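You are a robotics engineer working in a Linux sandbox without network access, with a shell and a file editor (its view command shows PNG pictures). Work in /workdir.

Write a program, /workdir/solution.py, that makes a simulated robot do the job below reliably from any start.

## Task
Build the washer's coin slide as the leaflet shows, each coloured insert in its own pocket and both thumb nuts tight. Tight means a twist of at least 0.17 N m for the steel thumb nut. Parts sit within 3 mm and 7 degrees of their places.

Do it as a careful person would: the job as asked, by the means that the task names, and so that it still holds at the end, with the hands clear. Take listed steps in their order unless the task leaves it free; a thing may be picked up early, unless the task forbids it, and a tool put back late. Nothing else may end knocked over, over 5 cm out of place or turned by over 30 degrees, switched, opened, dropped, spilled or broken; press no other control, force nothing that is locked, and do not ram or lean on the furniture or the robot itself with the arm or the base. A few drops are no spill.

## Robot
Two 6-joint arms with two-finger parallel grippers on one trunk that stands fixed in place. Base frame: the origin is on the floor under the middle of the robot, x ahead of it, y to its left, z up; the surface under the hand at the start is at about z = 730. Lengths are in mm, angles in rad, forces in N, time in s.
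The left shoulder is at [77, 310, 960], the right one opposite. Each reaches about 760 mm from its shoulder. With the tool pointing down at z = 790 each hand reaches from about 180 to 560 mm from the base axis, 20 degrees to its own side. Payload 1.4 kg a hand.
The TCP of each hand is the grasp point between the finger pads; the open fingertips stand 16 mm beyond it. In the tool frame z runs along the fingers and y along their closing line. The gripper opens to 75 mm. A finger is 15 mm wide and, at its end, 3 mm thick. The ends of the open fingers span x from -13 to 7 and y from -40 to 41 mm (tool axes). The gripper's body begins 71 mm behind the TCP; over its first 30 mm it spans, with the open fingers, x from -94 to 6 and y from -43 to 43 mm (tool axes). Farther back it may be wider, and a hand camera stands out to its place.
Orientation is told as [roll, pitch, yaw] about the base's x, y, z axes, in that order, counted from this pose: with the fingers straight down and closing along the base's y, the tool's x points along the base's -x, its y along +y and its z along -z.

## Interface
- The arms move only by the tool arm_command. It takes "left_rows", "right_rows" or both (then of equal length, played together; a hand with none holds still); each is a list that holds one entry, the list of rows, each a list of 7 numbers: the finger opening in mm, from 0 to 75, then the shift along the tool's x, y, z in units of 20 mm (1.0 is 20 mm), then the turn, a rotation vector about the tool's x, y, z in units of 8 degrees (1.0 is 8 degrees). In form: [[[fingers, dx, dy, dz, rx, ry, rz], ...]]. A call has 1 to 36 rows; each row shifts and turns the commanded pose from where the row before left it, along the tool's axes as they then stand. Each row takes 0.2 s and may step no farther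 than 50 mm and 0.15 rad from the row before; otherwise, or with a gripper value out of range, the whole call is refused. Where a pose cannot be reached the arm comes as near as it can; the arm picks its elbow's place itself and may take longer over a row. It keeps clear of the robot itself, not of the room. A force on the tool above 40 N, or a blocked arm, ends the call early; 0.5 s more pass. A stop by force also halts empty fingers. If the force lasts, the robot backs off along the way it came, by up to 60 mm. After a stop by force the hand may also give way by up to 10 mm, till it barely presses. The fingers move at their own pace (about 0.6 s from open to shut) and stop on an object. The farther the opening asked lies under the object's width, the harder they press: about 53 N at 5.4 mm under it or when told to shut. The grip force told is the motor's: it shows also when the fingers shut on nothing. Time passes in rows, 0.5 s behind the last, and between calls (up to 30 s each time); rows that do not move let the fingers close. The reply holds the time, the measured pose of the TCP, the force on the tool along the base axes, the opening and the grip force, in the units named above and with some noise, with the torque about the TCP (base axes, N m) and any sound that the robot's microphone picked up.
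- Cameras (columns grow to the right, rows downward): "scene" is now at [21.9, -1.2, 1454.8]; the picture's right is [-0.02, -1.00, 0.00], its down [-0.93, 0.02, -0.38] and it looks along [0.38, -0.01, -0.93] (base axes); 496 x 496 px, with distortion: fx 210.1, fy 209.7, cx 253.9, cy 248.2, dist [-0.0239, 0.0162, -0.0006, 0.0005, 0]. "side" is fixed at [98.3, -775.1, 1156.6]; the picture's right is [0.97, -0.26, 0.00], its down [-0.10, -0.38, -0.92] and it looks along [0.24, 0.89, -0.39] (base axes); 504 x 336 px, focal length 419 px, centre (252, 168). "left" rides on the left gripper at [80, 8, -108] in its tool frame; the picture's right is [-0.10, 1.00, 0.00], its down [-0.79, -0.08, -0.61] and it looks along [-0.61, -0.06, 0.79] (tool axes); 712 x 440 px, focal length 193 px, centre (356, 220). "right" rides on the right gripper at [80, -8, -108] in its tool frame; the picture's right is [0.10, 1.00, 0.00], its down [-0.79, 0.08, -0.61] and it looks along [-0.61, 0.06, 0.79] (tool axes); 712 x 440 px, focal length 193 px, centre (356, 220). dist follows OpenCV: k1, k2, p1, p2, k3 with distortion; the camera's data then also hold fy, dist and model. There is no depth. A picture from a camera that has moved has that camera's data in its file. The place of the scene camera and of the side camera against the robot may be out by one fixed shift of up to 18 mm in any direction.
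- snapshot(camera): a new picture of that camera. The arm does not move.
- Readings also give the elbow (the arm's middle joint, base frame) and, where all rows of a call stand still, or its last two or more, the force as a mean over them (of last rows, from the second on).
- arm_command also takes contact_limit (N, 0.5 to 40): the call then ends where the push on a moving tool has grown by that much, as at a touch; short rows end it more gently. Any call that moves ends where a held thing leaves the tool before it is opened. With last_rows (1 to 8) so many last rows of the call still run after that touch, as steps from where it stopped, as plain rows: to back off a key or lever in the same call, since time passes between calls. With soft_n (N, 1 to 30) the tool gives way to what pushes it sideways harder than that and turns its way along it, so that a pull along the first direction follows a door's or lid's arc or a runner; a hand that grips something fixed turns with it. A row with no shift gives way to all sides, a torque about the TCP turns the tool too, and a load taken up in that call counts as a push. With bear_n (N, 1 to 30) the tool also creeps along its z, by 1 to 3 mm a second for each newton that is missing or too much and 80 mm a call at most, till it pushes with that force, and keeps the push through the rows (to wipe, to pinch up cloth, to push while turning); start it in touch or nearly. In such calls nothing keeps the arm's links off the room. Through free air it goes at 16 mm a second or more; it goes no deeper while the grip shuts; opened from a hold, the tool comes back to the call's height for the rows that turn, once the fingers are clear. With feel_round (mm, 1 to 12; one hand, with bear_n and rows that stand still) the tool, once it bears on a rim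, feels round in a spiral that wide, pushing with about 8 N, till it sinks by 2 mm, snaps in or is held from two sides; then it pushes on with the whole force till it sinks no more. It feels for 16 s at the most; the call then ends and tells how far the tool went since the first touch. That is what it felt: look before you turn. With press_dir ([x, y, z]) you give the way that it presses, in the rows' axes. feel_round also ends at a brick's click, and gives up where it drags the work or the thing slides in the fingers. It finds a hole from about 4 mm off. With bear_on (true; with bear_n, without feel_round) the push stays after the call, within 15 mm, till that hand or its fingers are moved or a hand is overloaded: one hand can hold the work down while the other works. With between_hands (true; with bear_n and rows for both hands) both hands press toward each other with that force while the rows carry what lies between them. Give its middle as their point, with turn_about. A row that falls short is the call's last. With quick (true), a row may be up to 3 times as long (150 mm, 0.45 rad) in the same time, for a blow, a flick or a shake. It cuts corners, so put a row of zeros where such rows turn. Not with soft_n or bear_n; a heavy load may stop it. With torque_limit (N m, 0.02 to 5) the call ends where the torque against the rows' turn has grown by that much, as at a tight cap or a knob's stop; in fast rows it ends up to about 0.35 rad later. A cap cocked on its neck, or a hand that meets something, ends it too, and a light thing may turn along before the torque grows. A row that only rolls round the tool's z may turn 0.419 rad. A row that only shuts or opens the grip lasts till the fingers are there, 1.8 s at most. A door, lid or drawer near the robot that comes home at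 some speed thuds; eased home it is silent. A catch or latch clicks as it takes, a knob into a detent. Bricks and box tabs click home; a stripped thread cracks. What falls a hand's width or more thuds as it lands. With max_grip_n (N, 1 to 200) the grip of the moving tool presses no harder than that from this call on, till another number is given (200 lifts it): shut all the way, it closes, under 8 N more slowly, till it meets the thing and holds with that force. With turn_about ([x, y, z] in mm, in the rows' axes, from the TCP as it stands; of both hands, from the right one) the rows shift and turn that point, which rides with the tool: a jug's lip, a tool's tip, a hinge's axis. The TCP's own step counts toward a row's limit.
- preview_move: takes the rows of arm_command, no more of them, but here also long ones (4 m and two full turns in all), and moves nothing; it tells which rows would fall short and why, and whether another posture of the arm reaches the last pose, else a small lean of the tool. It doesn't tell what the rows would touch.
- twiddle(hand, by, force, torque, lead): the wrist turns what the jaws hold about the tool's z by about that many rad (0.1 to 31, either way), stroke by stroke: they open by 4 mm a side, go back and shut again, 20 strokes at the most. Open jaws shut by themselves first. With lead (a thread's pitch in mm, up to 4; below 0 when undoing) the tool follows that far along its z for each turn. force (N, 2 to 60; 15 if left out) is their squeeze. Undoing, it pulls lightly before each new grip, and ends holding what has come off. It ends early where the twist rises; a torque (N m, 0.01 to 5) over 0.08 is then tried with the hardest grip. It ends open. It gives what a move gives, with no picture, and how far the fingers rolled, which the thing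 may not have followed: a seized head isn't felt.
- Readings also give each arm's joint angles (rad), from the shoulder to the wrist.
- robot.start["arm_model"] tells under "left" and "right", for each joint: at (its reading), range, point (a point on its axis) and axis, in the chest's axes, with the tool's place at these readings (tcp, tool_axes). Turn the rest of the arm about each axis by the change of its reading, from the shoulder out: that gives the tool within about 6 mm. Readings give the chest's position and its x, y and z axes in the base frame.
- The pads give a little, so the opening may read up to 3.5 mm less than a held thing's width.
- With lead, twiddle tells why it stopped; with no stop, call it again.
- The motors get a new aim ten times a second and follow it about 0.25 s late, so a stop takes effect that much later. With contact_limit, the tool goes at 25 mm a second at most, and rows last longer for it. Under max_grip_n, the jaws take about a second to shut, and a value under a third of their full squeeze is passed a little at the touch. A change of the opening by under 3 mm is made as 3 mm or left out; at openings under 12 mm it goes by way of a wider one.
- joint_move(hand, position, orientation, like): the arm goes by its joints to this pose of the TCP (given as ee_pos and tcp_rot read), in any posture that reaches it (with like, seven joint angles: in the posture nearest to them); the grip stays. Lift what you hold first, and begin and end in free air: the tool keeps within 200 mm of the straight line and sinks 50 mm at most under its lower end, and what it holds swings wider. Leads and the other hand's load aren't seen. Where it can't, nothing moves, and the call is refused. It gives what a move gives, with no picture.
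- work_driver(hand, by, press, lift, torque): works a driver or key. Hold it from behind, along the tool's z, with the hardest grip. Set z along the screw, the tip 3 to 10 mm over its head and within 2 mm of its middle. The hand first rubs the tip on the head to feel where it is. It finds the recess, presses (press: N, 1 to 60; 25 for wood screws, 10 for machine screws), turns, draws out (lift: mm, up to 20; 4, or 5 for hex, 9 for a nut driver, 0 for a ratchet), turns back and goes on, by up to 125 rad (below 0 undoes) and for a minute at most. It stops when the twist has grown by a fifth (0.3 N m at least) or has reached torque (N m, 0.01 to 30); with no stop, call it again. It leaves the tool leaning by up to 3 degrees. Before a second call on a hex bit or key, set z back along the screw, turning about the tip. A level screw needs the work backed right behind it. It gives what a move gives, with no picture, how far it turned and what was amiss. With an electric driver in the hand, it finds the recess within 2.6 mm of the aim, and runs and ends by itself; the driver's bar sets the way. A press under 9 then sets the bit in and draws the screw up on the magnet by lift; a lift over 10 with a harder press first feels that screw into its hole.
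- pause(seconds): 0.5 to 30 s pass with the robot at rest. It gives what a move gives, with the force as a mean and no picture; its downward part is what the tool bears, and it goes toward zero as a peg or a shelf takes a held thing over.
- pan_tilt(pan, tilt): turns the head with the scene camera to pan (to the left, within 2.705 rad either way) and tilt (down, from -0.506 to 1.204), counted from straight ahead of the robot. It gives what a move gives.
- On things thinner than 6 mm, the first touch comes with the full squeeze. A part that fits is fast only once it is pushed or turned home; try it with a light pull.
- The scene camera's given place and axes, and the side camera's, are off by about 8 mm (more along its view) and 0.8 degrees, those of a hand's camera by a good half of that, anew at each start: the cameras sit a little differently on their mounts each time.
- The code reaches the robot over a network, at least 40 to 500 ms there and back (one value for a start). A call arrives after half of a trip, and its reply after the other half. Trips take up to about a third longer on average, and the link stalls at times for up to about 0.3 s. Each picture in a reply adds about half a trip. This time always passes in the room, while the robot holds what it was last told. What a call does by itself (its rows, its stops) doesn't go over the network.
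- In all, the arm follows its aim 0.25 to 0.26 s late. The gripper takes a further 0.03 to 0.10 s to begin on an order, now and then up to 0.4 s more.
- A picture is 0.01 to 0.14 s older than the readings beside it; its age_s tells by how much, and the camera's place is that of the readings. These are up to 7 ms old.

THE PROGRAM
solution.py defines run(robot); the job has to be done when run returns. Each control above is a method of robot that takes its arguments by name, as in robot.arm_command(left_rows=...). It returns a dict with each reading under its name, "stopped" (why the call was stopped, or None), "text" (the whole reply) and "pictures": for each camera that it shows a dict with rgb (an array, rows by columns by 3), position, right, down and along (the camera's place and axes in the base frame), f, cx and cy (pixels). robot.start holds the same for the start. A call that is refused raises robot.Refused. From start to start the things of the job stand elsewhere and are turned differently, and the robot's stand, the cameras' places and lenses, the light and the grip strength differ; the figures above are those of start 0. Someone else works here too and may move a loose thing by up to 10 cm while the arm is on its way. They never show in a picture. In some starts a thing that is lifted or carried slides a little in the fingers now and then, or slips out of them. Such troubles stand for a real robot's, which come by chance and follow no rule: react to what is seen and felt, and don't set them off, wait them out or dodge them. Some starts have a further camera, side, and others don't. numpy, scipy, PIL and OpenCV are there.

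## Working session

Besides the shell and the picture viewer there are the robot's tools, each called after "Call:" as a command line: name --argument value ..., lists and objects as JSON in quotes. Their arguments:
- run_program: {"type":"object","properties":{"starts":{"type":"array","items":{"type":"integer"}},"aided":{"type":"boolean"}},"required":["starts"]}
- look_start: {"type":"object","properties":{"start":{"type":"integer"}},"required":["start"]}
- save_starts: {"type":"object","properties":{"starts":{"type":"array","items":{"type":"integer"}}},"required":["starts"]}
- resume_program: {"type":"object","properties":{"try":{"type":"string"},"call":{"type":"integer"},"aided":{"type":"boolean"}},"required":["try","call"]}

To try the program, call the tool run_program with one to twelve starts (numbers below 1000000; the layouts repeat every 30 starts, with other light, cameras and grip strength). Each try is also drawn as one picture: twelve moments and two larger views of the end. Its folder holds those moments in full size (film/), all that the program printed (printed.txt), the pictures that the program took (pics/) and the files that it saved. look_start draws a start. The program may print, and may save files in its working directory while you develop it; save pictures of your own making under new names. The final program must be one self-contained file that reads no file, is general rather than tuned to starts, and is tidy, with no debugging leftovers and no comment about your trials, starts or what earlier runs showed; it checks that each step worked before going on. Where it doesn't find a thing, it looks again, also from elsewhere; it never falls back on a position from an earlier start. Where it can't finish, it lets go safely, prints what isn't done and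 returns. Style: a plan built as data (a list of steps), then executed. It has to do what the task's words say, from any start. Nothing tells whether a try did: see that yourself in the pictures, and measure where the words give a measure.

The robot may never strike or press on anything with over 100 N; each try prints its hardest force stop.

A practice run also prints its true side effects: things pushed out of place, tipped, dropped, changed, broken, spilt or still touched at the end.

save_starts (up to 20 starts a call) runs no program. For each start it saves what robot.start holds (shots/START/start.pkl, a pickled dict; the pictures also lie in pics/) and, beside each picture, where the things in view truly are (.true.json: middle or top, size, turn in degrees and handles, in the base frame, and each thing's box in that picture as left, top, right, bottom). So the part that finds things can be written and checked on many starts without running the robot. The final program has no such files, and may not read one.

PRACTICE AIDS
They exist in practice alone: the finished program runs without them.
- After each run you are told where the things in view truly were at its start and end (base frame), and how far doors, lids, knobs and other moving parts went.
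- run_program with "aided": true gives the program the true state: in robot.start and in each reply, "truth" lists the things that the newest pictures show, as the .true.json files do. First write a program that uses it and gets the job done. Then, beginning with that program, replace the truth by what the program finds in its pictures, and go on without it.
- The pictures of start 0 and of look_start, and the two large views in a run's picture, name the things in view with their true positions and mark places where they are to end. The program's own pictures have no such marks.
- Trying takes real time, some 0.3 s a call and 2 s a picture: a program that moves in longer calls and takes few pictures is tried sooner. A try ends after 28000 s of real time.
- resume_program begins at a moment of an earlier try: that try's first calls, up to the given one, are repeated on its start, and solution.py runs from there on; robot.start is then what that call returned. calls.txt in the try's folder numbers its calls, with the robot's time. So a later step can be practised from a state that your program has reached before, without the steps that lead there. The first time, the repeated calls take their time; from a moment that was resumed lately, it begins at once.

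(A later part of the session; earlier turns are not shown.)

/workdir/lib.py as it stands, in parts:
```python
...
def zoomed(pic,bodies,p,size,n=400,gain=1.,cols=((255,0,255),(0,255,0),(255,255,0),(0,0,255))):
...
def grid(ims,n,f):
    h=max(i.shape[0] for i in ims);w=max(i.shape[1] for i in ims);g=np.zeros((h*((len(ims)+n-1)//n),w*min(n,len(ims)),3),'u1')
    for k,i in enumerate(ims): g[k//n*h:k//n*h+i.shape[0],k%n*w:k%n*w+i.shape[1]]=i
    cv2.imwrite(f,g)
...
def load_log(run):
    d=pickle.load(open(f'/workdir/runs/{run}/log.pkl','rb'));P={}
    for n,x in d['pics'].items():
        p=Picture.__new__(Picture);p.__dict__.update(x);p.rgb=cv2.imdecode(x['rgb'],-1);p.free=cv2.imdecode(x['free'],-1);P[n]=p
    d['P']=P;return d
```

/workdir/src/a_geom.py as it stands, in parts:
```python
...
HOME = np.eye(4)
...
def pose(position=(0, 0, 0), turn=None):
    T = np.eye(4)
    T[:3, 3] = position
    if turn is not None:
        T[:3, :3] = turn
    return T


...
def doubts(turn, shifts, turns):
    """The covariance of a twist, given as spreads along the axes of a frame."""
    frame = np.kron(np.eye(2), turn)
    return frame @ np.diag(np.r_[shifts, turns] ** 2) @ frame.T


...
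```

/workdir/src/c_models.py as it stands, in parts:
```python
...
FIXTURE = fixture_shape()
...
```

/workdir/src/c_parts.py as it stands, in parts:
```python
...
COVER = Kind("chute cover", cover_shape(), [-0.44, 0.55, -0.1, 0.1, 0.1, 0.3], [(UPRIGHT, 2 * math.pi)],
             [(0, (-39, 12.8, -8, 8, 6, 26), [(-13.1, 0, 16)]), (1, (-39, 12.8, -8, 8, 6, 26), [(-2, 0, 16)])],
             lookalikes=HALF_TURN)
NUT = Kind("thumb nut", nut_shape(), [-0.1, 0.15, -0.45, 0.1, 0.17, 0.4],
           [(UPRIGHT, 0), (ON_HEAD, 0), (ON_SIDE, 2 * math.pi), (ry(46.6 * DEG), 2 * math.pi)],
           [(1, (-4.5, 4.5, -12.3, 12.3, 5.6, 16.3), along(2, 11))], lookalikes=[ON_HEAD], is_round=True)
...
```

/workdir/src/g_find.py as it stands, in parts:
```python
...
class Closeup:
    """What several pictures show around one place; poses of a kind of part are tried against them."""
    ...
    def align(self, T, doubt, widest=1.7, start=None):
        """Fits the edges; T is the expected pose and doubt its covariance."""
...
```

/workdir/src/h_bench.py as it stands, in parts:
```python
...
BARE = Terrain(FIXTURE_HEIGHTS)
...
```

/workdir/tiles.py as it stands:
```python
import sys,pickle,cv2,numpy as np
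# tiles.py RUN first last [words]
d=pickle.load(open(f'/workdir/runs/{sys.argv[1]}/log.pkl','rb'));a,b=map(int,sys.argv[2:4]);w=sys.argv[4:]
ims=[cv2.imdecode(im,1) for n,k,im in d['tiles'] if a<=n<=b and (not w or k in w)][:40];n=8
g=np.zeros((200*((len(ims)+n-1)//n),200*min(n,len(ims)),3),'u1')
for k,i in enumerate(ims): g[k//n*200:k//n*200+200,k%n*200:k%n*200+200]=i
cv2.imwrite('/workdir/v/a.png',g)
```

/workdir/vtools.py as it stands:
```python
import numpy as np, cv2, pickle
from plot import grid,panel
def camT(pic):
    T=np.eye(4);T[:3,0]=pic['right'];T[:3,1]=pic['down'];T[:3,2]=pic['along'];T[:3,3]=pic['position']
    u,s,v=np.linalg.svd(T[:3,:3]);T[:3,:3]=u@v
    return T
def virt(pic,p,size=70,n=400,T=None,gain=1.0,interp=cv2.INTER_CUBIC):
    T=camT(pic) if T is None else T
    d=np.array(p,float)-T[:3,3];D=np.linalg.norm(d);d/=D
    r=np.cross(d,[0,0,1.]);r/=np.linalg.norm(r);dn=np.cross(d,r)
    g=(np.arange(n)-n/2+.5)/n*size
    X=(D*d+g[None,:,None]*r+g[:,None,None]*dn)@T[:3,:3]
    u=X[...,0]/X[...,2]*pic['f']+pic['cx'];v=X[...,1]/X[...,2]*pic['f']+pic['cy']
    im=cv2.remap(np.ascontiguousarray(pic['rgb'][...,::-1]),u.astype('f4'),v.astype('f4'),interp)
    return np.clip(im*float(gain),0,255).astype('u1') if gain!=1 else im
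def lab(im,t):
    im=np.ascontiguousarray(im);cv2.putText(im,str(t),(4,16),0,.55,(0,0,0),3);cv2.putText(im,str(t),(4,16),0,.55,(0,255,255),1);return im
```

```bash
cd /workdir; for r in runs/020_*; do echo $r; wc -l $r/notes.txt; grep -E "MOVE|MISHAP|UNFIN|placed|missing|gone|searched" $r/notes.txt | cut -c1-140; done
```

```text
runs/020_start12
258 runs/020_start12/notes.txt
54 missing []
54 MOVE guide roller left [89 76 9] True 0.55 18.00 [0.13 0.00 -0.99] [0.13 -0.00 -0.99]
77 placed [0.5 -0.0 0.0|0.3 0.1 0.0]
77 MOVE guide roller left [104 250 9] True 0.55 18.00 [0.13 0.00 -0.99] [0.13 0.00 -0.99]
101 placed [0.2 -0.4 0.3|-0.2 0.2 -0.0]
101 MOVE guide roller left [113 323 -1] True 4.75 18.00 [-0.71 -0.00 -0.71] [0.71 0.00 -0.71]
130 placed [-0.7 0.2 -0.1|-0.1 -0.2 -0.0]
130 MOVE guide roller left [-69 327 -1] True 2.18 18.00 [0.61 -0.00 -0.79] [-0.79 -0.00 -0.61]
154 placed [0.4 -0.3 -0.1|0.2 0.1 -0.0]
154 MOVE coin carrier left [-155 -30 24] True 1.18 58.00 [-0.00 0.00 -1.00] [-0.00 0.00 -1.00]
185 placed [-0.4 0.7 -0.9|-0.1 -0.3 0.1]
193 MOVE ratchet bar right [-141 -365 8] True 1.10 12.00 [0.20 -0.02 -0.98] [-0.13 -0.00 -0.99]
222 placed [0.1 0.2 -0.1|-1.0 0.1 0.1]
222 MOVE return spring left [-34 196 9] True 0.91 15.00 [-0.13 -0.00 -0.99] [-0.13 -0.00 -0.99]
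250 placed [0.1 -0.8 0.7|-0.1 0.0 -0.6]
250 MOVE return spring left [46 293 7] True 0.57 15.00 [0.00 -0.00 -1.00] [-0.00 -0.00 -1.00]
272 placed [0.4 -0.2 0.2|-0.0 0.0 -0.6]
272 MOVE black insert left [105 15 13] True 0.35 8.00 [-0.26 0.00 -0.97] [-0.26 0.00 -0.97]
300 placed [-0.0 -0.6 1.0|0.2 0.1 -0.5]
300 MOVE yellow insert right [94 -209 14] True 0.28 8.00 [-0.13 0.00 -0.99] [-0.13 -0.00 -0.99]
326 placed [-0.3 0.1 0.8|0.3 0.0 0.5]
326 MOVE blue insert right [-160 -296 13] True 1.04 8.00 [0.00 0.00 -1.00] [0.00 -0.00 -1.00]
352 placed [0.2 0.2 0.1|0.0 0.0 -0.1]
352 MOVE green insert right [-206 -342 14] False 4.35 26.00 [0.50 -0.00 -0.87] [0.50 -0.00 -0.87]
runs/020_start14
165 runs/020_start14/notes.txt
54 missing []
54 MOVE guide roller left [-243 165 -1] True 1.76 18.00 [0.26 -0.00 -0.97] [0.26 0.00 -0.97]
89 placed [-0.1 -0.5 0.4|0.4 -0.0 0.0]
89 MOVE guide roller left [101 -45 9] True 2.35 18.00 [-0.61 -0.00 -0.79] [-0.61 0.00 -0.79]
129 placed [0.4 -0.1 -0.2|-0.3 -0.3 0.0]
129 MOVE guide roller left [55 148 9] True 0.61 18.00 [-0.26 0.00 -0.97] [-0.26 0.00 -0.97]
154 placed [0.1 -0.1 -0.2|-0.2 0.3 -0.0]
154 MOVE guide roller left [-160 93 9] True 0.58 18.00 [-0.13 -0.00 -0.99] [-0.13 -0.00 -0.99]
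179 placed [0.2 -0.2 -0.0|-0.3 -0.0 -0.0]
179 MOVE coin carrier left [-155 -30 24] True 1.76 58.00 [-0.50 0.00 -0.87] [-0.50 0.00 -0.87]
209 MISHAP the coin carrier is not there
236 searched [-221 221 -278 165] []
236 MOVE coin carrier left [1 -61 43] True 1.85 58.00 [-0.40 0.00 -0.92] [-0.50 0.00 -0.87]
274 placed [0.2 0.1 -1.1|-0.2 0.5 -0.4]
282 MOVE ratchet bar left [-187 -332 11] True 1.49 12.00 [-0.50 -0.00 -0.87] [-0.50 -0.00 -0.87]
292 MISHAP the ratchet bar is not there
runs/020_start2
144 runs/020_start2/notes.txt
54 missing []
54 MOVE chute cover left [-158 182 21] True 2.30 16.00 [0.50 -0.00 -0.87] [0.50 0.00 -0.87]
85 placed [0.3 0.5 0.8|0.1 0.0 -0.2]
85 MOVE thumb nut right [75 -221 8] True 0.74 24.60 [-0.38 0.00 -0.92] [-0.38 -0.00 -0.92]
240 placed [-0.1 -0.1 0.4|0.1 -0.1 0.0]
240 MOVE thumb nut right [100 -318 8] True 0.53 24.60 [-0.00 0.00 -1.00] [-0.00 -0.00 -1.00]
275 placed [0.0 -0.4 -5.5|0.5 -0.2 0.0]
275 MOVE price plate right [-122 -290 21] True 0.38 5.00 [-0.38 -0.00 -0.92] [-0.38 0.00 -0.92]
307 placed [-0.4 1.1 1.5|-0.2 -0.4 0.2]
```

```bash
cd /workdir && cut -c1-150 runs/020_start2/notes.txt; head -c 1500 runs/020_start2/printed.txt
```

```text
54 missing []
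54 MOVE chute cover left [-158 182 21] True 2.30 16.00 [0.50 -0.00 -0.87] [0.50 0.00 -0.87]
58 refit chute cover 0.68 [-0.03 -0.23 0.82] #30(0.68) T[4 -0 -0.8] tilt0
58 over [-3.5 1.7 0.0|0.6 0.4 0.0]
61 refit chute cover 0.67 [0.42 -0.18 0.14] #31(0.69) T[3 -0 -0.9] tilt0
61 at [0.3 -0.5 0.6|0.0 0.0 0.1]
62 width 15.80 16.00 33.00
63 closed 0.61 [0.05 0.21 -0.18] [0.00 0.00 0.00] #32(0.70) T[3 -0 -1.0] tilt0
64 lifted [-2.6 3.1 6.3|0.8 0.5 -0.1] [-613.7 -11.7 -10.5|75.9 19.5 -2473.8]
66 hold 0.56 0.63 [0.00 0.05 -0.06] [0.00 -0.00 -0.00] #33(0.68) T[3 -1 -0.2] tilt3
66 arrive [5.0 -4.9 12.1|-2.0 -1.7 -1.5]
68 hold 0.61 0.61 [0.00 0.00 -0.07] [0.00 0.00 -0.00] #34(0.66) T[3 -1 -0.9] tilt1
68 hover [2.8 -2.6 2.5|-0.9 -0.1 0.3]
72 hold 0.58 0.58 [-0.03 0.01 -0.07] [0.00 0.00 0.00] #35(0.66) T[3 -1 -0.3] tilt1
72 hover [0.9 -2.1 2.1|-0.6 -0.1 -0.3]
76 hold 0.57 0.60 [0.00 0.00 -0.04] [0.00 0.00 0.00] #36(0.67) T[3 -1 -0.6] tilt0
76 hover [0.0 -0.9 0.8|-0.1 0.1 -0.2]
78 hold 0.59 0.59 [-0.01 0.02 -0.06] [0.00 0.00 -0.00] #37(0.68) T[3 -1 -0.3] tilt0
78 hover [0.4 0.0 0.1|0.2 -0.1 -0.4]
80 hold 0.54 0.56 [-0.00 0.01 -0.07] [0.00 0.00 0.00] #38(0.66) T[3 -1 -0.1] tilt1
80 down [1.4 -0.4 12.3|-0.0 -0.7 -0.1]
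82 hold 0.59 0.60 [0.10 0.10 -0.46] [0.00 0.01 0.00] #39(0.66) T[3 -1 -0.4] tilt0
82 seated [-0.6 -0.7 0.1|-0.2 -0.1 0.0]
85 refit chute cover 0.55 [0.34 0.54 0.84] #40(0.69) T[3 -1 -1.2] tilt0
85 placed [0.3 0.5 0.8|0.1 0.0 -0.2]
85 MOVE thumb nut right [75 -221 8] True 0.74 24.60 [-0.38 0.00 -0.92] [-0.38 -0.00 -0.92]
89 refit thumb nut 0.52 [0.12 0.00 -0.03] #41(0.79)
89 over [-0.8 -0.2 -0.6|-0.2 0.5 1.1]
92 refit thumb nut 0.51 [0.20 -0.01 -0.02] #42(0.74)
92 at [-0.1 0.0 -0.2|-0.3 0.1 0.1]
93 width 23.80 24.60 32.60
94 closed 0.32 [0.00 -0.00 -0.13] [-0.00 -0.00 0.00] #43(0.74)
95 lifted [2.4 0.6 1.7|0.2 -0.8 -0.0] [-43.3 -6.4 -2.3|-17.1 -11.5 165.1]
97 hold 0.48 0.48 [-0.09 -0.08 0.17] [-0.00 0.01 0.00] #44(0.69)
97 arrive [2.3 0.3 0.9|0.0 -0.7 -0.6]
99 hold 0.41 0.41 [-0.00 -0.07 0.05] [-0.00 0.02 0.00] #45(0.67)
99 hover [0.7 0.5 0.4|-0.1 -0.2 0.1]
101 hold 0.40 0.40 [-0.20 -0.06 0.26] [-0.00 0.02 0.00] #46(0.70)
101 hover [0.7 -0.1 0.7|-0.4 -0.2 1.0]
105 hold 0.52 0.52 [-0.04 -0.08 0.08] [-0.00 0.02 0.00] #47(0.69)
105 hover [-0.3 -0.6 -3.4|-0.5 0.2 0.8]
109 hold 0.44 0.44 [0.16 -0.03 -0.12] [-0.00 0.02 0.00] #48(0.69)
109 hover [0.7 0.0 0.1|-0.3 -0.2 0.9]
112 hold 0.49 0.49 [0.01 -0.05 0.09] [-0.00 0.01 0.00] #49(0.69)
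112 hover [0.1 0.4 -0.0|-0.1 -0.0 0.3]
114 hold 0.40 0.40 [-0.01 -0.11 0.09] [-0.00 0.02 0.00] #50(0.67)
114 down [-0.2 -0.2 -0.1|-0.2 -0.1 0.6]
116 hold 0.41 0.41 [-0.05 -0.07 0.09] [-0.00 0.02 0.00] #51(0.68)
116 hover [1.5 0.9 3.3|0.3 -0.6 -0.9]
120 hold 0.39 0.39 [0.05 -0.06 0.09] [-0.00 0.02 0.00] #52(0.68)
120 hover [0.2 1.1 1.4|0.2 -0.2 -0.1]
122 hold 0.37 0.37 [-0.16 -0.06 0.28] [-0.00 0.02 0.00] #53(0.68)
122 hover [0.2 0.2 1.3|-0.1 -0.1 0.9]
124 hold 0.43 0.43 [-0.03 -0.09 0.10] [-0.00 0.01 0.00] #54(0.68)
124 down [0.2 -0.6 0.4|-0.2 -0.3 0.1]
125 nut0 0.42 [-0.07 0.04 2.95] tip [1.33 0.50 5.12] #55(0.68)
125 range -115.00 50.00
126 swing [-0.6 -0.5 -3.1|-0.1 0.3 0.9] [0.6 2.4 0.5|-1.4 3.7 -1.5]
127 nut1 0.16 [0.08 0.13 4.01] tip [1.95 -0.08 6.48] #56(0.80)
133 swing 165.00 23.40 [-0.0 0.1 -0.4|-0.3 0.3 1.8] [0.6 3.0 -1.4|1.4 3.8 -5.8] 
134 nut 0.02 [-0.01 -0.00 4.01] tip [1 -1 9] #57(0.81)
140 swing 165.00 23.80 [-0.3 0.1 -0.7|-0.0 0.3 1.5] [0.6 2.5 -0.2|-1.0 2.5 -4.9] 
141 nut 0.05 [0.07 -0.00 6.33] tip [1.42 -1.01 0.97] #58(0.79)
147 swing 165.00 23.40 [-0.1 -1.2 -0.6|-0.4 0.3 1.2] [0.5 3.1 -1.3|2.8 3.9 -4.0] 
148 nut 0.17 [0.04 0.03 7.65] tip [0.80 -0.40 7.38] #59(0.79)
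153 swing 165.00 23.80 [-0.1 -0.1 -0.8|-0.3 0.2 1.3] [0.6 2.7 -0.7|0.7 3.8 -4.0] 
154 nut 0.20 [-0.00 -0.01 7.47] tip [1.24 -0.86 3.63] #60(0.79)
160 swing 165.00 23.80 [0.8 0.8 -0.4|0.2 -0.1 1.4] [0.6 2.4 0.0|-2.5 2.6 -4.5] 
161 nut 0.15 [-0.02 0.04 8.45] tip [0.96 -0.24 -7.07] #61(0.78)
167 swing 165.00 23.00 [0.1 -0.7 -1.1|0.0 -0.0 1.1] [0.6 1.8 1.2|-4.9 3.6 -3.2] 
168 nut 0.25 [0.01 0.05 6.39] tip [1.04 -0.89 8.29] #62(0.79)
173 swing 165.00 23.80 [0.6 0.7 -0.4|-0.1 0.1 1.7] [0.7 2.7 -0.8|-1.3 3.4 -6.0] 
174 nut 0.17 [-0.02 -0.01 6.45] tip [0.64 -0.19 0.47] #63(0.80)
180 swing 165.00 23.40 [0.6 -0.6 -0.6|-0.2 -0.1 1.4] [0.6 2.3 0.3|-2.6 4.3 -4.9] 
181 nut 0.20 [0.01 0.02 4.88] tip [0.84 -0.42 4.46] #64(0.79)
187 swing 165.00 24.20 [-0.1 0.3 -0.6|0.0 0.2 1.3] [0.6 2.5 -0.4|-0.3 2.6 -4.1] 
188 nut 0.20 [0.04 0.02 5.04] tip [1.13 -0.69 -3.63] #65(0.79)
194 swing 165.00 23.20 [0.3 -0.4 -0.6|-0.1 0.2 1.3] [0.6 2.7 -0.8|0.5 3.2 -4.6] 
195 nut 0.22 [0.02 0.01 3.82] tip [1.08 -0.88 5.03] #66(0.79)
201 swing 165.00 23.80 [0.2 -0.0 -0.6|0.1 0.2 1.1] [0.5 2.4 -0.6|-0.4 2.3 -3.6] 
202 nut 0.22 [0.03 -0.00 4.09] tip [0.74 -0.27 -1.37] #67(0.79)
208 swing 165.00 0.00 [1.8 0.4 -0.5|-0.1 -0.2 1.1] [0.6 3.0 -1.3|-0.5 4.2 -3.1] 
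209 nut 0.24 [0.04 0.05 4.37] tip [-3.36 -4.29 8.16] #68(0.79)
215 swing 165.00 0.00 [2.7 2.5 -0.2|0.4 -0.4 1.3] [0.6 2.7 -0.5|-3.9 2.9 -3.8] 
216 nut 0.27 [0.01 -0.00 4.43] tip [-3.60 -5.27 8.56] #69(0.80)
222 swing 165.00 0.00 [3.0 1.5 -0.7|0.3 -0.4 1.2] [0.6 2.6 -0.5|-3.6 3.5 -3.4] 
223 nut 0.21 [0.01 -0.03 3.49] tip [-4 -4 15] #70(0.81)
229 swing 165.00 23.70 [0.3 0.7 -0.2|0.1 0.3 1.4] [0.6 2.6 -1.0|0.5 2.3 -4.5] 
230 nut 0.24 [-0.07 -0.02 4.69] tip [1.63 -1.29 -3.75] #71(0.79)
236 swing 165.00 0.00 [5.3 5.0 -1.0|0.8 -0.9 1.3] [0.7 3.0 -1.4|-5.4 2.7 -3.0] 
237 nut 0.27 [0.01 -0.02 3.36] tip [-4.50 -7.08 7.59] #72(0.80)
240 refit thumb nut 0.15 [-0.09 -0.15 -0.64] #73(0.78)
240 placed [-0.1 -0.1 0.4|0.1 -0.1 0.0]
240 MOVE thumb nut right [100 -318 8] True 0.53 24.60 [-0.00 0.00 -1.00] [-0.00 -0.00 -1.00]
243 refit thumb nut 0.45 [0.49 0.38 -0.08] #74(0.83)
243 over [-1.5 -0.1 -0.2|-0.8 0.3 -1.3]
246 refit thumb nut 0.53 [-0.13 -0.25 -0.02] #75(0.82)
246 at [0.3 -1.1 -1.1|-0.8 0.1 -0.3]
247 width 23.80 24.60 31.10
248 closed 0.33 [-0.01 0.01 0.16] [0.00 0.01 0.00] #76(0.83)
249 lifted [2.7 0.5 -0.6|0.1 -0.5 -0.0] [-30.0 -5.4 -4.9|-44.3 -11.9 413.8]
251 hold 0.32 0.37 [-0.39 0.01 0.93] [-0.00 -0.03 -0.00] #77(0.68)
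251 arrive [3.8 -0.8 0.2|-0.1 -0.6 0.1]
253 hold 0.28 0.33 [-0.02 -0.02 0.62] [-0.00 -0.02 -0.00] #78(0.70)
253 hover [0.9 -0.7 0.8|-0.0 -0.3 -0.0]
256 hold 0.29 0.33 [-0.13 -0.05 0.76] [-0.00 -0.03 0.00] #79(0.68)
256 hover [0.1 -0.3 0.7|0.2 -0.1 -0.3]
258 hold 0.35 0.39 [-0.15 0.01 0.66] [-0.00 -0.02 -0.00] #80(0.69)
258 down [-0.1 -0.4 1.4|0.3 -0.2 0.1]
259 nut0 0.38 [-0.02 0.14 1.41] tip [-0.67 1.19 -0.43] #81(0.69)
261 twid 0.37 [0.01 0.09 -2.42] tip [-1 -1 -9] #82(0.74)
263 twid 0.40 [0.03 0.02 -2.61] tip [-1 -1 -10] #83(0.77)
265 twid 0.54 [0.08 0.03 -2.79] tip [-4.62 0.43 -8.04] #84(0.80)
267 twid 0.35 [-0.01 0.00 -3.10] tip [-2 4 -10] #85(0.78)
269 twid 0.40 [0.07 0.08 -2.36] tip [-0.47 2.39 -6.59] #86(0.78)
271 twid 0.35 [-0.03 0.02 -2.73] tip [-3 11 -10] #87(0.73)
275 refit thumb nut 0.47 [-0.01 -0.44 -0.48] #88(0.71)
275 placed [0.0 -0.4 -5.5|0.5 -0.2 0.0]
275 MOVE price plate right [-122 -290 21] True 0.38 5.00 [-0.38 -0.00 -0.92] [-0.38 0.00 -0.92]
278 refit price plate 0.60 [0.05 -0.02 -0.01] #89(0.68) T[1 0 -0.0] tilt0
278 over [-2.3 2.3 -0.8|0.6 0.3 -0.7]
281 refit price plate 0.63 [-0.13 0.04 0.00] #90(0.81) T[1 0 -0.0] tilt0
281 at [-2.0 -0.7 -1.2|0.1 0.0 -0.5]
282 width 4.00 5.00 33.60
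283 closed 0.54 [0.00 -0.11 -0.08] [0.00 -0.00 0.00] #91(0.83) T[1 0 -0.0] tilt1
284 lifted [3.5 0.6 0.3|0.2 -0.9 0.1] [-80.9 -7.0 -4.0|-223.9 -12.6 -338.9]
286 hold 0.32 0.36 [-0.71 -0.04 -0.41] [0.00 -0.01 -0.00] #92(0.75) T[3 -1 -0.0] tilt0
286 arrive [1.1 1.4 0.2|0.1 0.1 -1.4]
288 hold 0.39 0.44 [-0.65 -0.05 -0.38] [0.00 -0.01 -0.00] #93(0.76) T[3 -1 -0.4] tilt0
288 hover [0.2 1.5 -0.1|0.4 -0.0 0.1]
292 hold 0.41 0.45 [-0.65 -0.04 -0.38] [0.00 -0.01 -0.00] #94(0.76) T[3 0 -0.6] tilt0
292 hover [0.1 0.2 -0.3|0.1 0.2 -1.1]
294 hold 0.44 0.46 [-0.02 -0.07 0.01] [0.00 -0.02 -0.00] #95(0.76) T[3 0 -0.1] tilt0
294 down [-0.7 -0.6 1.1|0.1 -0.1 -0.5]
296 hold 0.35 0.41 [-0.74 -0.09 -0.40] [-0.00 -0.00 -0.00] #96(0.77) T[3 -0 -0.6] tilt1
296 hover [0.0 -0.4 -7.4|-0.3 0.5 -0.6]
300 hold 0.39 0.44 [-0.70 -0.03 -0.43] [0.00 -0.01 -0.00] #97(0.76) T[3 -0 0.0] tilt0
300 hover [-0.3 -0.1 1.3|0.1 -0.2 1.2]
302 hold 0.55 0.55 [-0.01 -0.03 0.00] [0.00 -0.01 -0.00] #98(0.76) T[3 0 -0.4] tilt0
302 down [0.6 1.3 8.8|0.8 -0.3 -1.5]
304 hold 0.54 0.54 [0.05 0.00 -0.02] [0.00 -0.00 -0.00] #99(0.77) T[3 -0 -0.5] tilt0
304 seated [0.5 0.7 -3.3|-0.0 0.2 0.1]
307 refit price plate 0.60 [-0.41 1.05 1.54] #100(0.76) T[3 -2 1.2] tilt0
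307 placed [-0.4 1.1 1.5|-0.2 -0.4 0.2]
STOP 260 twiddle the arm has no room for the strokes []
_force: [3.5, 1.1, 0.3]
right_ft_torque: [0.04, -0.16, 0.09]
right_gripper_width: 24.6
right_grip_force: 10.8
right_joint angles: [0.567, 0.827, 0.0, 1.342, 1.026, 1.541, 1.99]
right_elbow: [241.1, -185.0, 1139.0]
chest position: [0.2, 0.0, 959.8]
chest axes: [[1.0, 0.0, 0.0], [0.0, 1.0, 0.0], [0.0, 0.0, 1.0]]
head pan, tilt: [-0.164, 1.04]
fingers rolled: 3.368
strokes: 5
stopped: the arm has no room for the strokes
STOP 262 twiddle the arm has no room for the strokes []
force: [3.0, 2.6, 0.5]
right_ft_torque: [0.06, -0.06, 0.01]
right_gripper_width: 24.3
right_grip_force: 10.6
right_joint angles: [0.559, 0.803, 0.0, 1.391, 0.983, 1.524, 2.044]
right_elbow: [238.0, -189.0, 1143.0]
chest position: [0.2, 0.0, 959.8]
chest axes: [[1.0, 0.0, 0.0], [0.0, 1.0, 0.0], [0.0, 0.0, 1.0]]
head pan, tilt: [-0.164, 1.04]
fingers rolled: 0.052
strokes: 3
stopped: the arm has no room for the strokes
force: [-0.4, 1.0, 4.6]
right_mean force: [-1.07, 0.58, 4.32]
right_ft_torque: [-0.11, -0.12, -0.02]
right_gripper_width: 74.6
right_grip_force: 0.0
right_joint angles: [0.557, 0.806, 0.0, 1.386, 1.0, 1.506, 2.044]
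right_elbow: [238.9, -189.1, 1143.1]
chest position: [0.1, 0.0, 959.8]
chest axes: [[1.0, 0.0, 0.0001], [0.0, 1.0, 0.0], [-0.0001, 0.0, 1.0]]
head pan, tilt: [-0.164, 1.04]
fingers rolled: 0.052
strokes: 3
STOP 266 twiddle the arm has no room for the strokes []
 [5.1, 1.8, -0.4]
right_ft_torque: [0.07, -0.13, 0.12]
right_gripper_
```

```bash
cd /workdir && python tiles.py 020_start2 49 88
```

```text
(no output)
```

View /workdir/v/a.png

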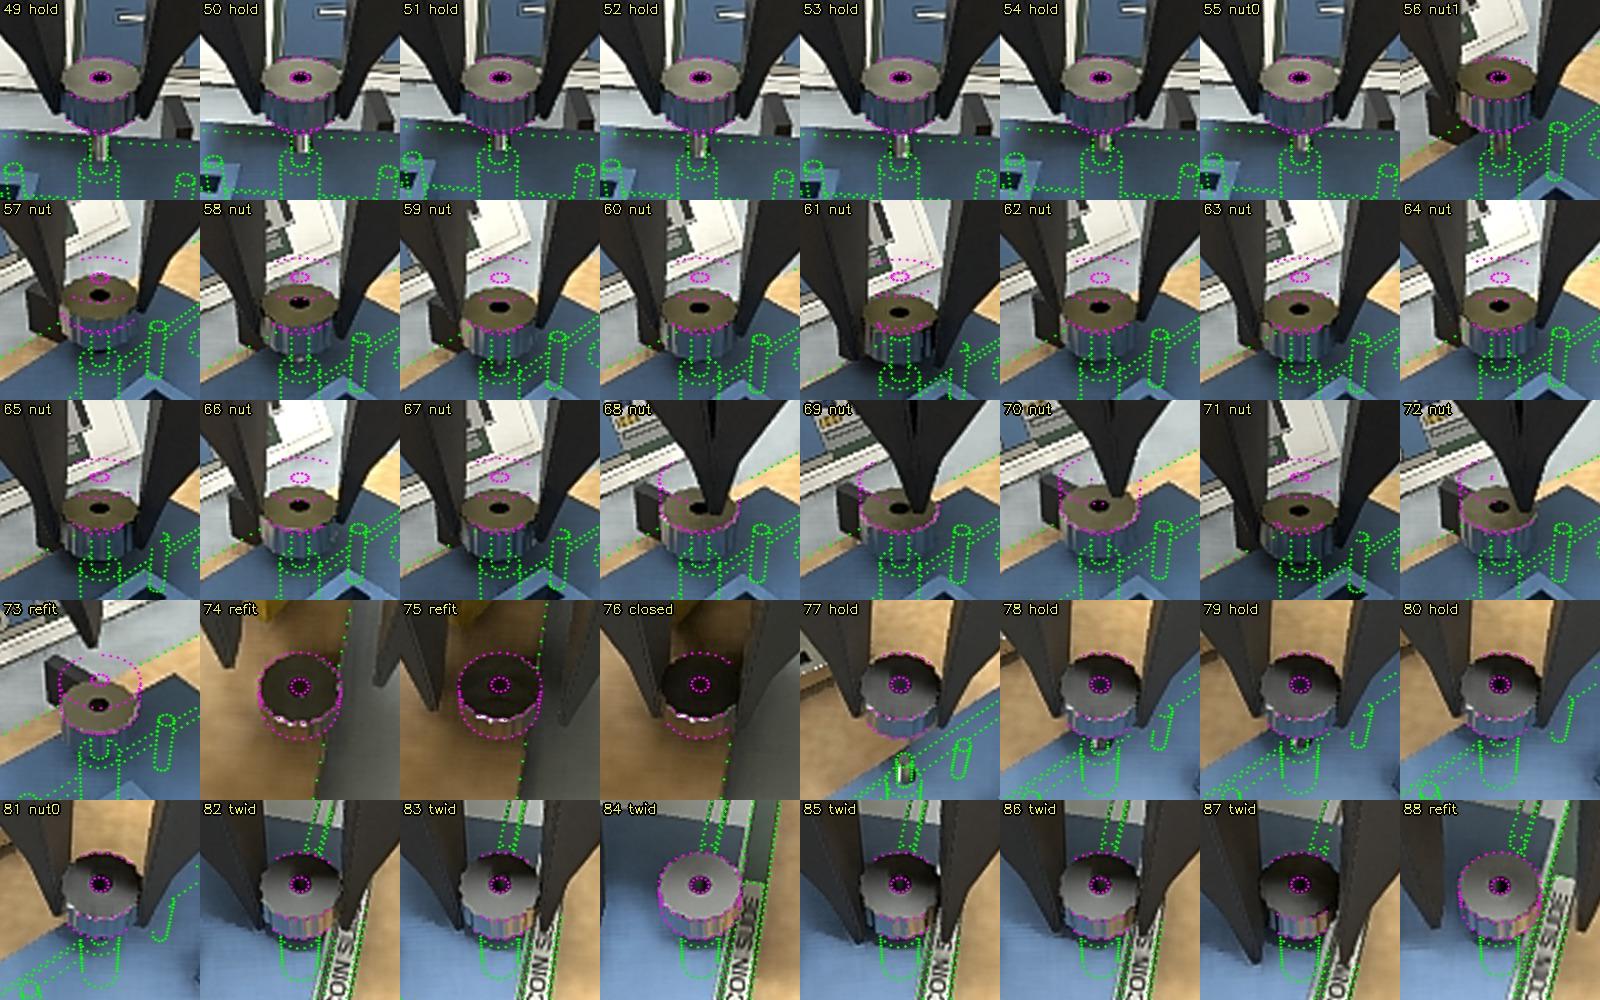

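View /workdir/runs/020_start2/film.png

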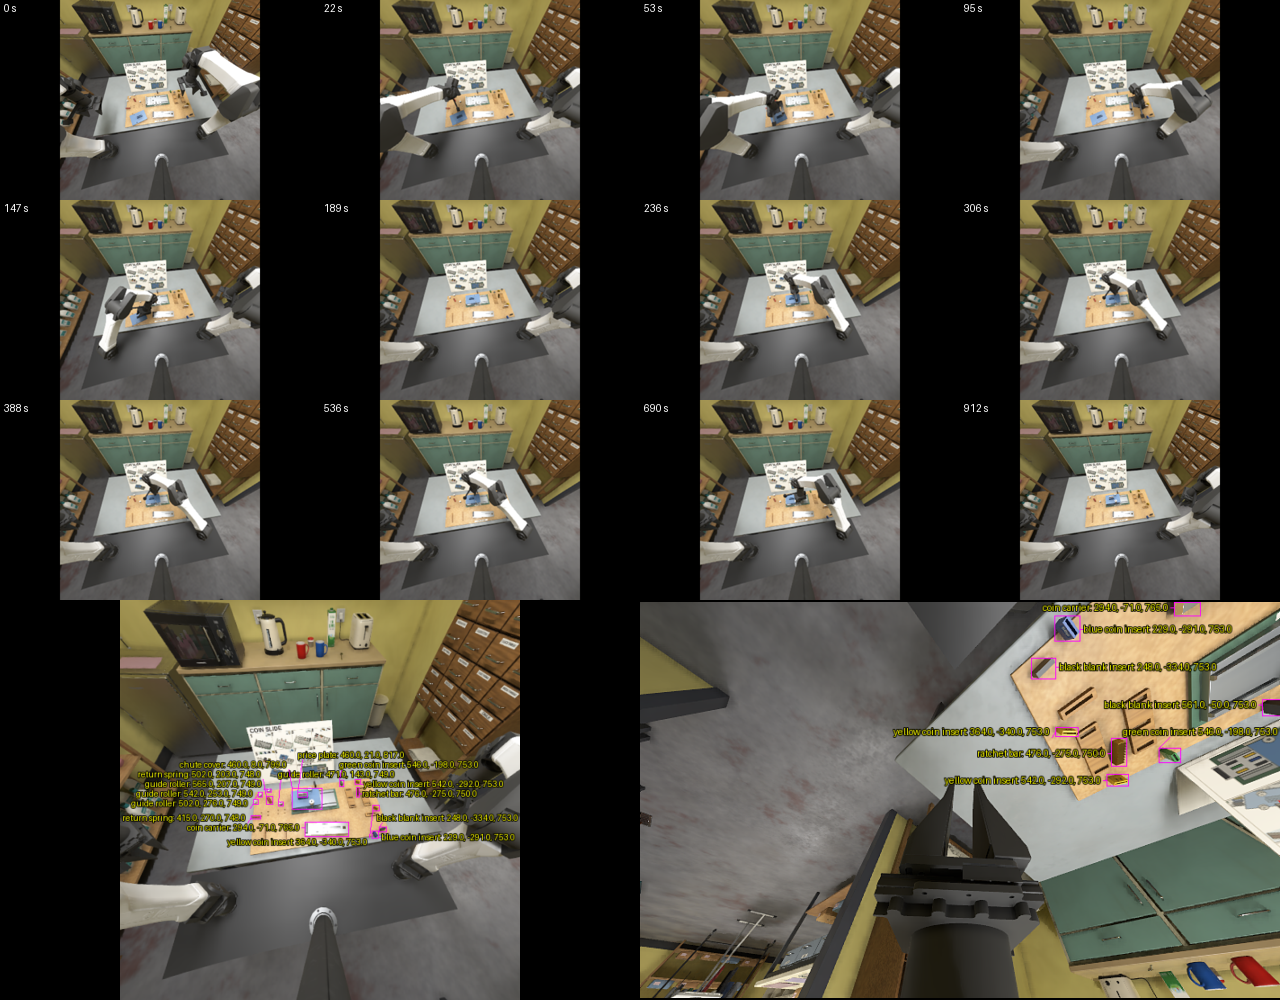

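```bash
cd /workdir && cat > t36.py <<'E'
from lib import *
d=load_log('020_start2');P=d['P']
cover=[(COVER.shape,T) for n,T,f,b in d['parts'] if 'cover' in n]
ims=[]
for n in list(range(54,74))+list(range(80,89)):
    p=P[n];x=40 if n<74 else -40
    c=Closeup(NUT,[p],np.r_[x,0,66.],14,[(FIXTURE,HOME)]+cover,BARE,0)
    b=max((c.align(pose([x,0,z]),doubts(np.eye(3),[.3,.3,1],[.01]*3),1.2) for z in np.arange(50,66,1.)),key=lambda p:p.fit)
    print(n,b.T[:3,3],round(b.fit,2))
    if n in (56,57,58,59,60,61,62,64,66,70,82,88): ims.append(zoomed(p,[],np.r_[x,0,62.],50,330))
grid(ims,4,'v/a.png')
for k,(n,r) in enumerate(d['calls']):
    ks=[x for x in r if 'sound' in x or 'heard' in x]
    if ks: print(k+1,n,[r[x] for x in ks])
print([x for x in d['calls'][130][1]])
for k in (126,133,140,147,153,160,167,173,180,187,194,201,208,215,229):
    r=d['calls'][k-1][1];print(k,r['right_ft_torque'],r['right_wrist_force'],r['t'])
E
python t36.py
```

```text
54 [39.92  0.04 62.99] 0.42
55 [39.93  0.03 63.  ] 0.41
56 [40.13  0.16 63.83] 0.16
57 [40.    0.15 57.54] 0.53
58 [40.01  0.1  57.03] 0.44
59 [40.02  0.14 56.6 ] 0.47
60 [40.1   0.1  56.01] 0.45
61 [40.    0.04 55.62] 0.44
62 [40.08  0.15 55.1 ] 0.53
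63 [40.05  0.03 54.45] 0.46
64 [40.03  0.09 54.19] 0.49
65 [40.    0.06 53.7 ] 0.47
66 [40.1   0.08 53.07] 0.49
67 [40.05  0.07 52.66] 0.49
68 [40.07  0.13 52.73] 0.45
69 [40.03  0.13 53.14] 0.37
70 [40.08  0.13 52.74] 0.42
71 [40.03  0.03 52.26] 0.49
72 [40.1   0.18 52.49] 0.45
73 [39.93  0.1  52.45] 0.46
80 [-40.02   0.21  61.06] 0.36
81 [-40.03   0.2   61.07] 0.38
82 [-39.98   0.14  57.8 ] 0.37
83 [-40.05   0.15  57.83] 0.39
84 [-39.9  -0.   57.1] 0.54
85 [-40.    -0.01  56.83] 0.36
86 [-39.93   0.04  57.51] 0.38
87 [-40.04   0.05  57.41] 0.33
88 [-40.1    0.05  58.26] 0.48
['stopped', 'text', 't', 'left_ee_pos', 'left_tcp_rot', 'left_wrist_force', 'left_mean force', 'left_ft_torque', 'left_gripper_width', 'left_grip_force', 'left_joint angles', 'left_elbow', 'right_ee_pos', 'right_tcp_rot', 'right_wrist_force', 'right_mean force', 'right_ft_torque', 'right_gripper_width', 'right_grip_force', 'right_joint angles', 'right_elbow', "right joints allow a turn about the tool's z of", 'chest position', 'chest axes', 'head pan, tilt']
126 [0.07, -0.01, 0.01] [-11.0, -9.1, -0.8] 241.9
133 [0.07, 0.0, -0.07] [-8.9, -8.1, -0.2] 263.0
140 [0.09, -0.07, -0.05] [-9.5, -9.1, 0.3] 284.4
147 [0.14, -0.09, -0.1] [-10.3, -9.8, -1.9] 305.6
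153 [0.15, -0.09, -0.05] [-12.3, -9.8, -1.2] 325.3
160 [0.1, 0.06, -0.07] [-8.1, -7.6, -0.5] 346.1
167 [0.07, 0.03, -0.07] [4.6, 1.7, 1.4] 368.1
173 [0.08, 0.02, -0.07] [-8.3, -8.4, -0.4] 387.6
180 [0.15, -0.13, -0.09] [-11.1, -10.0, -0.4] 408.6
187 [0.0, 0.2, -0.07] [-9.1, -8.1, 0.5] 430.1
194 [0.19, -0.08, -0.1] [-10.8, -9.1, -0.7] 451.3
201 [0.11, 0.01, -0.07] [-8.8, -7.5, 0.1] 472.1
208 [0.02, 0.03, -0.05] [-9.3, -8.2, 0.4] 493.7
215 [0.04, 0.07, -0.05] [-11.0, -8.4, -0.5] 514.5
229 [0.12, -0.14, -0.06] [-10.4, -9.7, -0.1] 558.2
```

View /workdir/v/a.png

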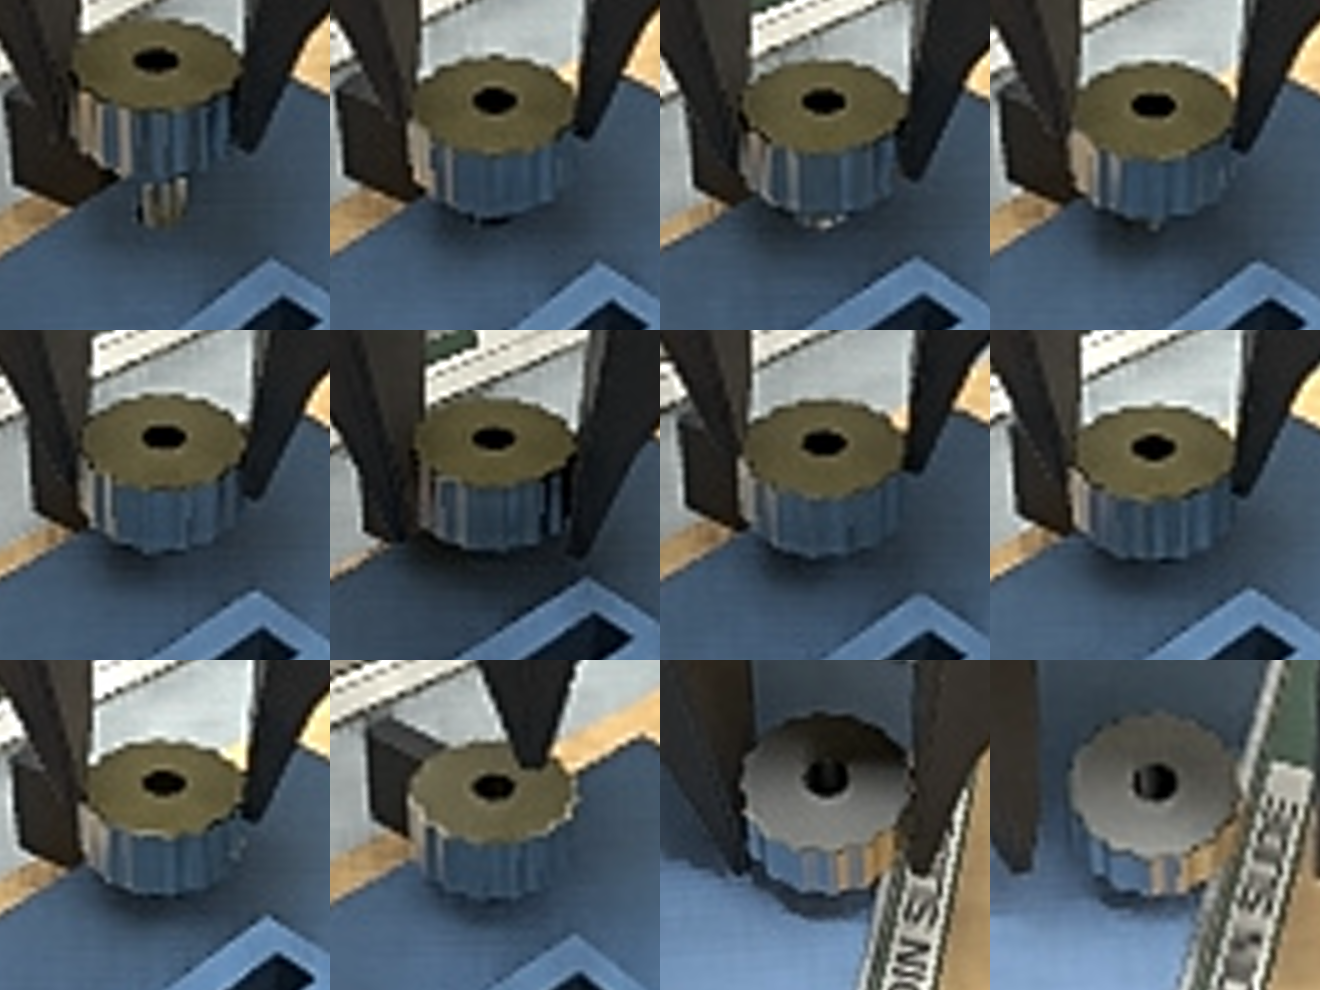

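```bash
cd /workdir && awk '$1>=179' runs/020_start14/notes.txt | head -62 | cut -c1-150; grep -E "lifted" runs/020_start12/notes.txt | cut -c1-100; python tiles.py 020_start14 78 117
```

```text
179 refit guide roller 0.45 [0.22 -0.24 -0.04] #74(0.62) T[-2 0 0.0] tilt0
179 placed [0.2 -0.2 -0.0|-0.3 -0.0 -0.0]
179 MOVE coin carrier left [-155 -30 24] True 1.76 58.00 [-0.50 0.00 -0.87] [-0.50 0.00 -0.87]
182 refit coin carrier 0.54 [0.08 0.42 -0.48] #75(0.41) T[-1 -1 1.6] tilt0
182 over [-5.9 3.4 -3.9|1.4 0.8 -0.3]
185 refit coin carrier 0.60 [-0.12 -0.06 -0.09] #76(0.45) T[-1 -1 1.7] tilt0
185 at [-2.6 -1.9 -1.1|0.1 0.3 -0.3]
187 refit coin carrier 0.58 [0.07 -0.02 -0.08] #77(0.48) T[-1 -1 1.8] tilt0
187 at [-0.8 -0.2 -0.4|-0.7 0.3 -0.4]
188 width 57.70 58.00 30.00
189 closed 0.57 [0.04 0.41 -0.15] [-0.01 -0.00 0.00] #78(0.50) T[-2 -1 1.7] tilt0
190 lifted [10.8 -6.6 9.3|-1.5 -2.3 0.0] [-82.2 -8.9 -7.7|-104.0 -17.7 -2198.9]
192 hold 0.08 0.05 [-0.56 -0.05 -0.87] [0.00 -0.01 0.00] #79(0.50) T[-1 -1 -0.3] tilt11
192 arrive [5.1 -8.4 15.8|-1.8 -1.5 -0.1]
194 hold 0.08 0.06 [-0.47 0.04 -0.80] [0.00 -0.01 0.00] #80(0.50) T[-2 -1 0.1] tilt10
194 hover [2.2 -5.0 2.2|-1.2 -0.5 -0.2]
198 hold 0.04 0.12 [-0.33 0.08 -1.49] [-0.00 -0.01 0.00] #81(0.47) T[-1 -1 0.2] tilt9
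198 hover [0.6 -1.8 -0.1|0.0 -0.2 -0.0]
202 hold 0.09 0.11 [-0.06 -0.21 0.07] [-0.00 0.01 -0.00] #82(0.49) T[-2 -1 -1.2] tilt8
202 hover [0.2 -0.4 -0.2|0.5 -0.2 -0.4]
204 hold 0.12 0.12 [0.52 -0.04 -0.86] [-0.00 0.01 -0.00] #83(0.55) T[-2 -1 -0.6] tilt7
204 down [-0.9 3.7 8.4|1.4 -0.3 0.2]
206 hold 0.08 0.12 [-0.03 0.03 -0.35] [-0.00 -0.00 -0.00] #84(0.56) T[-2 -1 -0.4] tilt7
206 seated [-1.0 4.0 -2.9|1.2 0.1 0.3]
209 refit coin carrier 0.12 [0.15 -0.58 -0.29] #85(0.54) T[-1 -4 8.3] tilt7
209 MISHAP the coin carrier is not there
236 searched [-221 221 -278 165] []
236 MOVE coin carrier left [1 -61 43] True 1.85 58.00 [-0.40 0.00 -0.92] [-0.50 0.00 -0.87]
240 refit coin carrier 0.46 [0.07 -0.01 0.07] #100(0.58) T[-1 0 1.6] tilt7
240 over [1.4 6.1 -2.0|0.8 0.4 1.6]
245 refit coin carrier 0.45 [0.05 -0.17 -0.08] #101(0.53) T[-2 0 1.7] tilt7
245 at [-0.6 -0.5 1.2|-0.1 0.1 0.0]
246 width 57.70 58.00 30.20
247 closed 0.47 [0.02 0.25 -0.17] [0.00 -0.00 -0.00] #102(0.53) T[-2 0 1.7] tilt7
248 lifted [7.4 -6.1 12.2|-1.8 -2.0 -0.2] [-28.8 -9.0 -3.0|-211.5 -93.3 -344.6]
250 hold 0.14 0.11 [0.91 -0.19 0.64] [0.00 0.03 -0.00] #103(0.50) T[-1 -0 1.1] tilt5
250 arrive [3.8 -1.7 13.1|-0.2 -1.3 0.4]
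252 hold 0.10 0.14 [0.47 -0.10 -0.81] [-0.00 -0.00 -0.00] #104(0.50) T[-1 0 0.9] tilt6
252 hover [4.1 -5.5 5.0|-1.8 -0.7 -0.3]
256 hold 0.11 0.09 [0.00 -0.03 -0.78] [0.00 0.00 0.00] #105(0.51) T[-1 0 1.0] tilt5
256 hover [2.5 -2.5 5.2|-0.9 -0.2 0.2]
260 hold 0.12 0.12 [0.61 -0.14 -0.78] [-0.00 -0.00 -0.00] #106(0.50) T[-2 -0 1.0] tilt5
260 hover [-1.1 -0.6 1.0|-0.4 0.5 -0.1]
264 hold 0.11 0.10 [0.30 -0.06 -1.06] [0.00 0.01 -0.00] #107(0.50) T[-2 0 0.9] tilt5
264 hover [1.2 -0.3 0.9|-0.3 0.0 0.0]
267 hold 0.13 0.16 [0.81 -0.11 -0.99] [-0.00 0.00 -0.00] #108(0.51) T[-1 -1 0.8] tilt4
267 hover [0.4 -0.0 0.8|-0.2 0.2 0.1]
269 hold 0.05 0.12 [0.50 -0.14 -1.16] [-0.00 -0.00 0.00] #109(0.53) T[-2 -0 1.2] tilt5
269 down [0.3 -0.9 8.5|-0.4 0.0 0.0]
271 hold 0.10 0.11 [-0.23 -0.10 -0.33] [0.00 -0.01 -0.00] #110(0.54) T[-1 -1 0.2] tilt4
271 seated [-0.1 -0.5 0.8|0.4 -0.2 -0.0]
274 refit coin carrier 0.49 [0.17 0.09 -1.10] #111(0.58) T[-1 0 1.1] tilt0
274 placed [0.2 0.1 -1.1|-0.2 0.5 -0.4]
282 inspect ratchet bar 0.24 0.37 [0.18 -0.28 0.07] [-0.00 0.00 1.00] [0.00 0.00 1.00] #113(0.67) #114(0.65) #115(0.73) T[1 0 -0.6] tilt0
282 MOVE ratchet bar left [-187 -332 11] True 1.49 12.00 [-0.50 -0.00 -0.87] [-0.50 -0.00 -0.87]
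286 refit ratchet bar 0.17 [0.02 -0.05 0.12] #116(0.66) T[1 0 -0.7] tilt0
286 over [8.0 6.1 3.6|0.1 -0.1 1.3]
292 refit ratchet bar 0.13 [0.02 -0.17 0.06] #117(0.64) T[1 0 -0.8] tilt0
292 MISHAP the ratchet bar is not there
303 t.kind, best_pictures(near, part.middle(), BARE, 4), part.middle(), 8,
                                 ~~~~~~~~~~~~~^^^^^^^^^^^^^^^^^^^^^^^^^^^^^^
  File "solution.py", line 1258, in best_pictures
64 lifted [-1.5 0.9 -3.2|0.1 0.2 0.0] [-11.6 -5.9 -0.5|10.2 -2.4 -32.1]
86 lifted [2.4 0.4 -0.4|0.1 -0.4 0.0] [56.2 -5.7 -7.2|28.2 1.9 243.0]
112 lifted [1.9 0.3 1.3|0.1 -0.4 0.0] [23.5 -5.0 -4.3|26.7 3.6 -29.6]
140 lifted [-0.5 -0.1 -0.8|0.0 -0.1 0.0] [498.3 -8.2 22.3|18.2 -0.6 10714.3]
167 lifted [1.2 -3.7 5.0|-0.7 -0.3 -0.1] [-477.2 -10.3 -9.5|114.0 -15.8 -4857.8]
203 lifted [4.8 -2.6 0.1|-0.6 -0.9 0.2] [-199.1 -7.1 -10.4|-17.1 9.6 -7881.6]
232 lifted [2.7 -0.2 -1.0|-0.1 -0.4 0.0] [46.4 -5.5 -6.3|70.5 -19.9 -128.7]
259 lifted [0.4 -0.1 -2.4|-0.1 0.1 -0.1] [39.7 -5.1 -6.1|50.4 -18.5 -518.7]
281 lifted [0.1 0.2 -2.5|0.1 0.2 0.1] [43.6 -4.7 -4.1|83.9 -25.5 565.0]
311 lifted [2.2 0.3 -0.7|0.1 -0.5 -0.1] [6.9 -5.8 -3.7|-91.5 24.0 44.1]
337 lifted [3.5 1.2 -0.6|0.2 -1.0 0.1] [-440.6 -8.6 -4.7|-94.2 10.0 -1620.9]
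```

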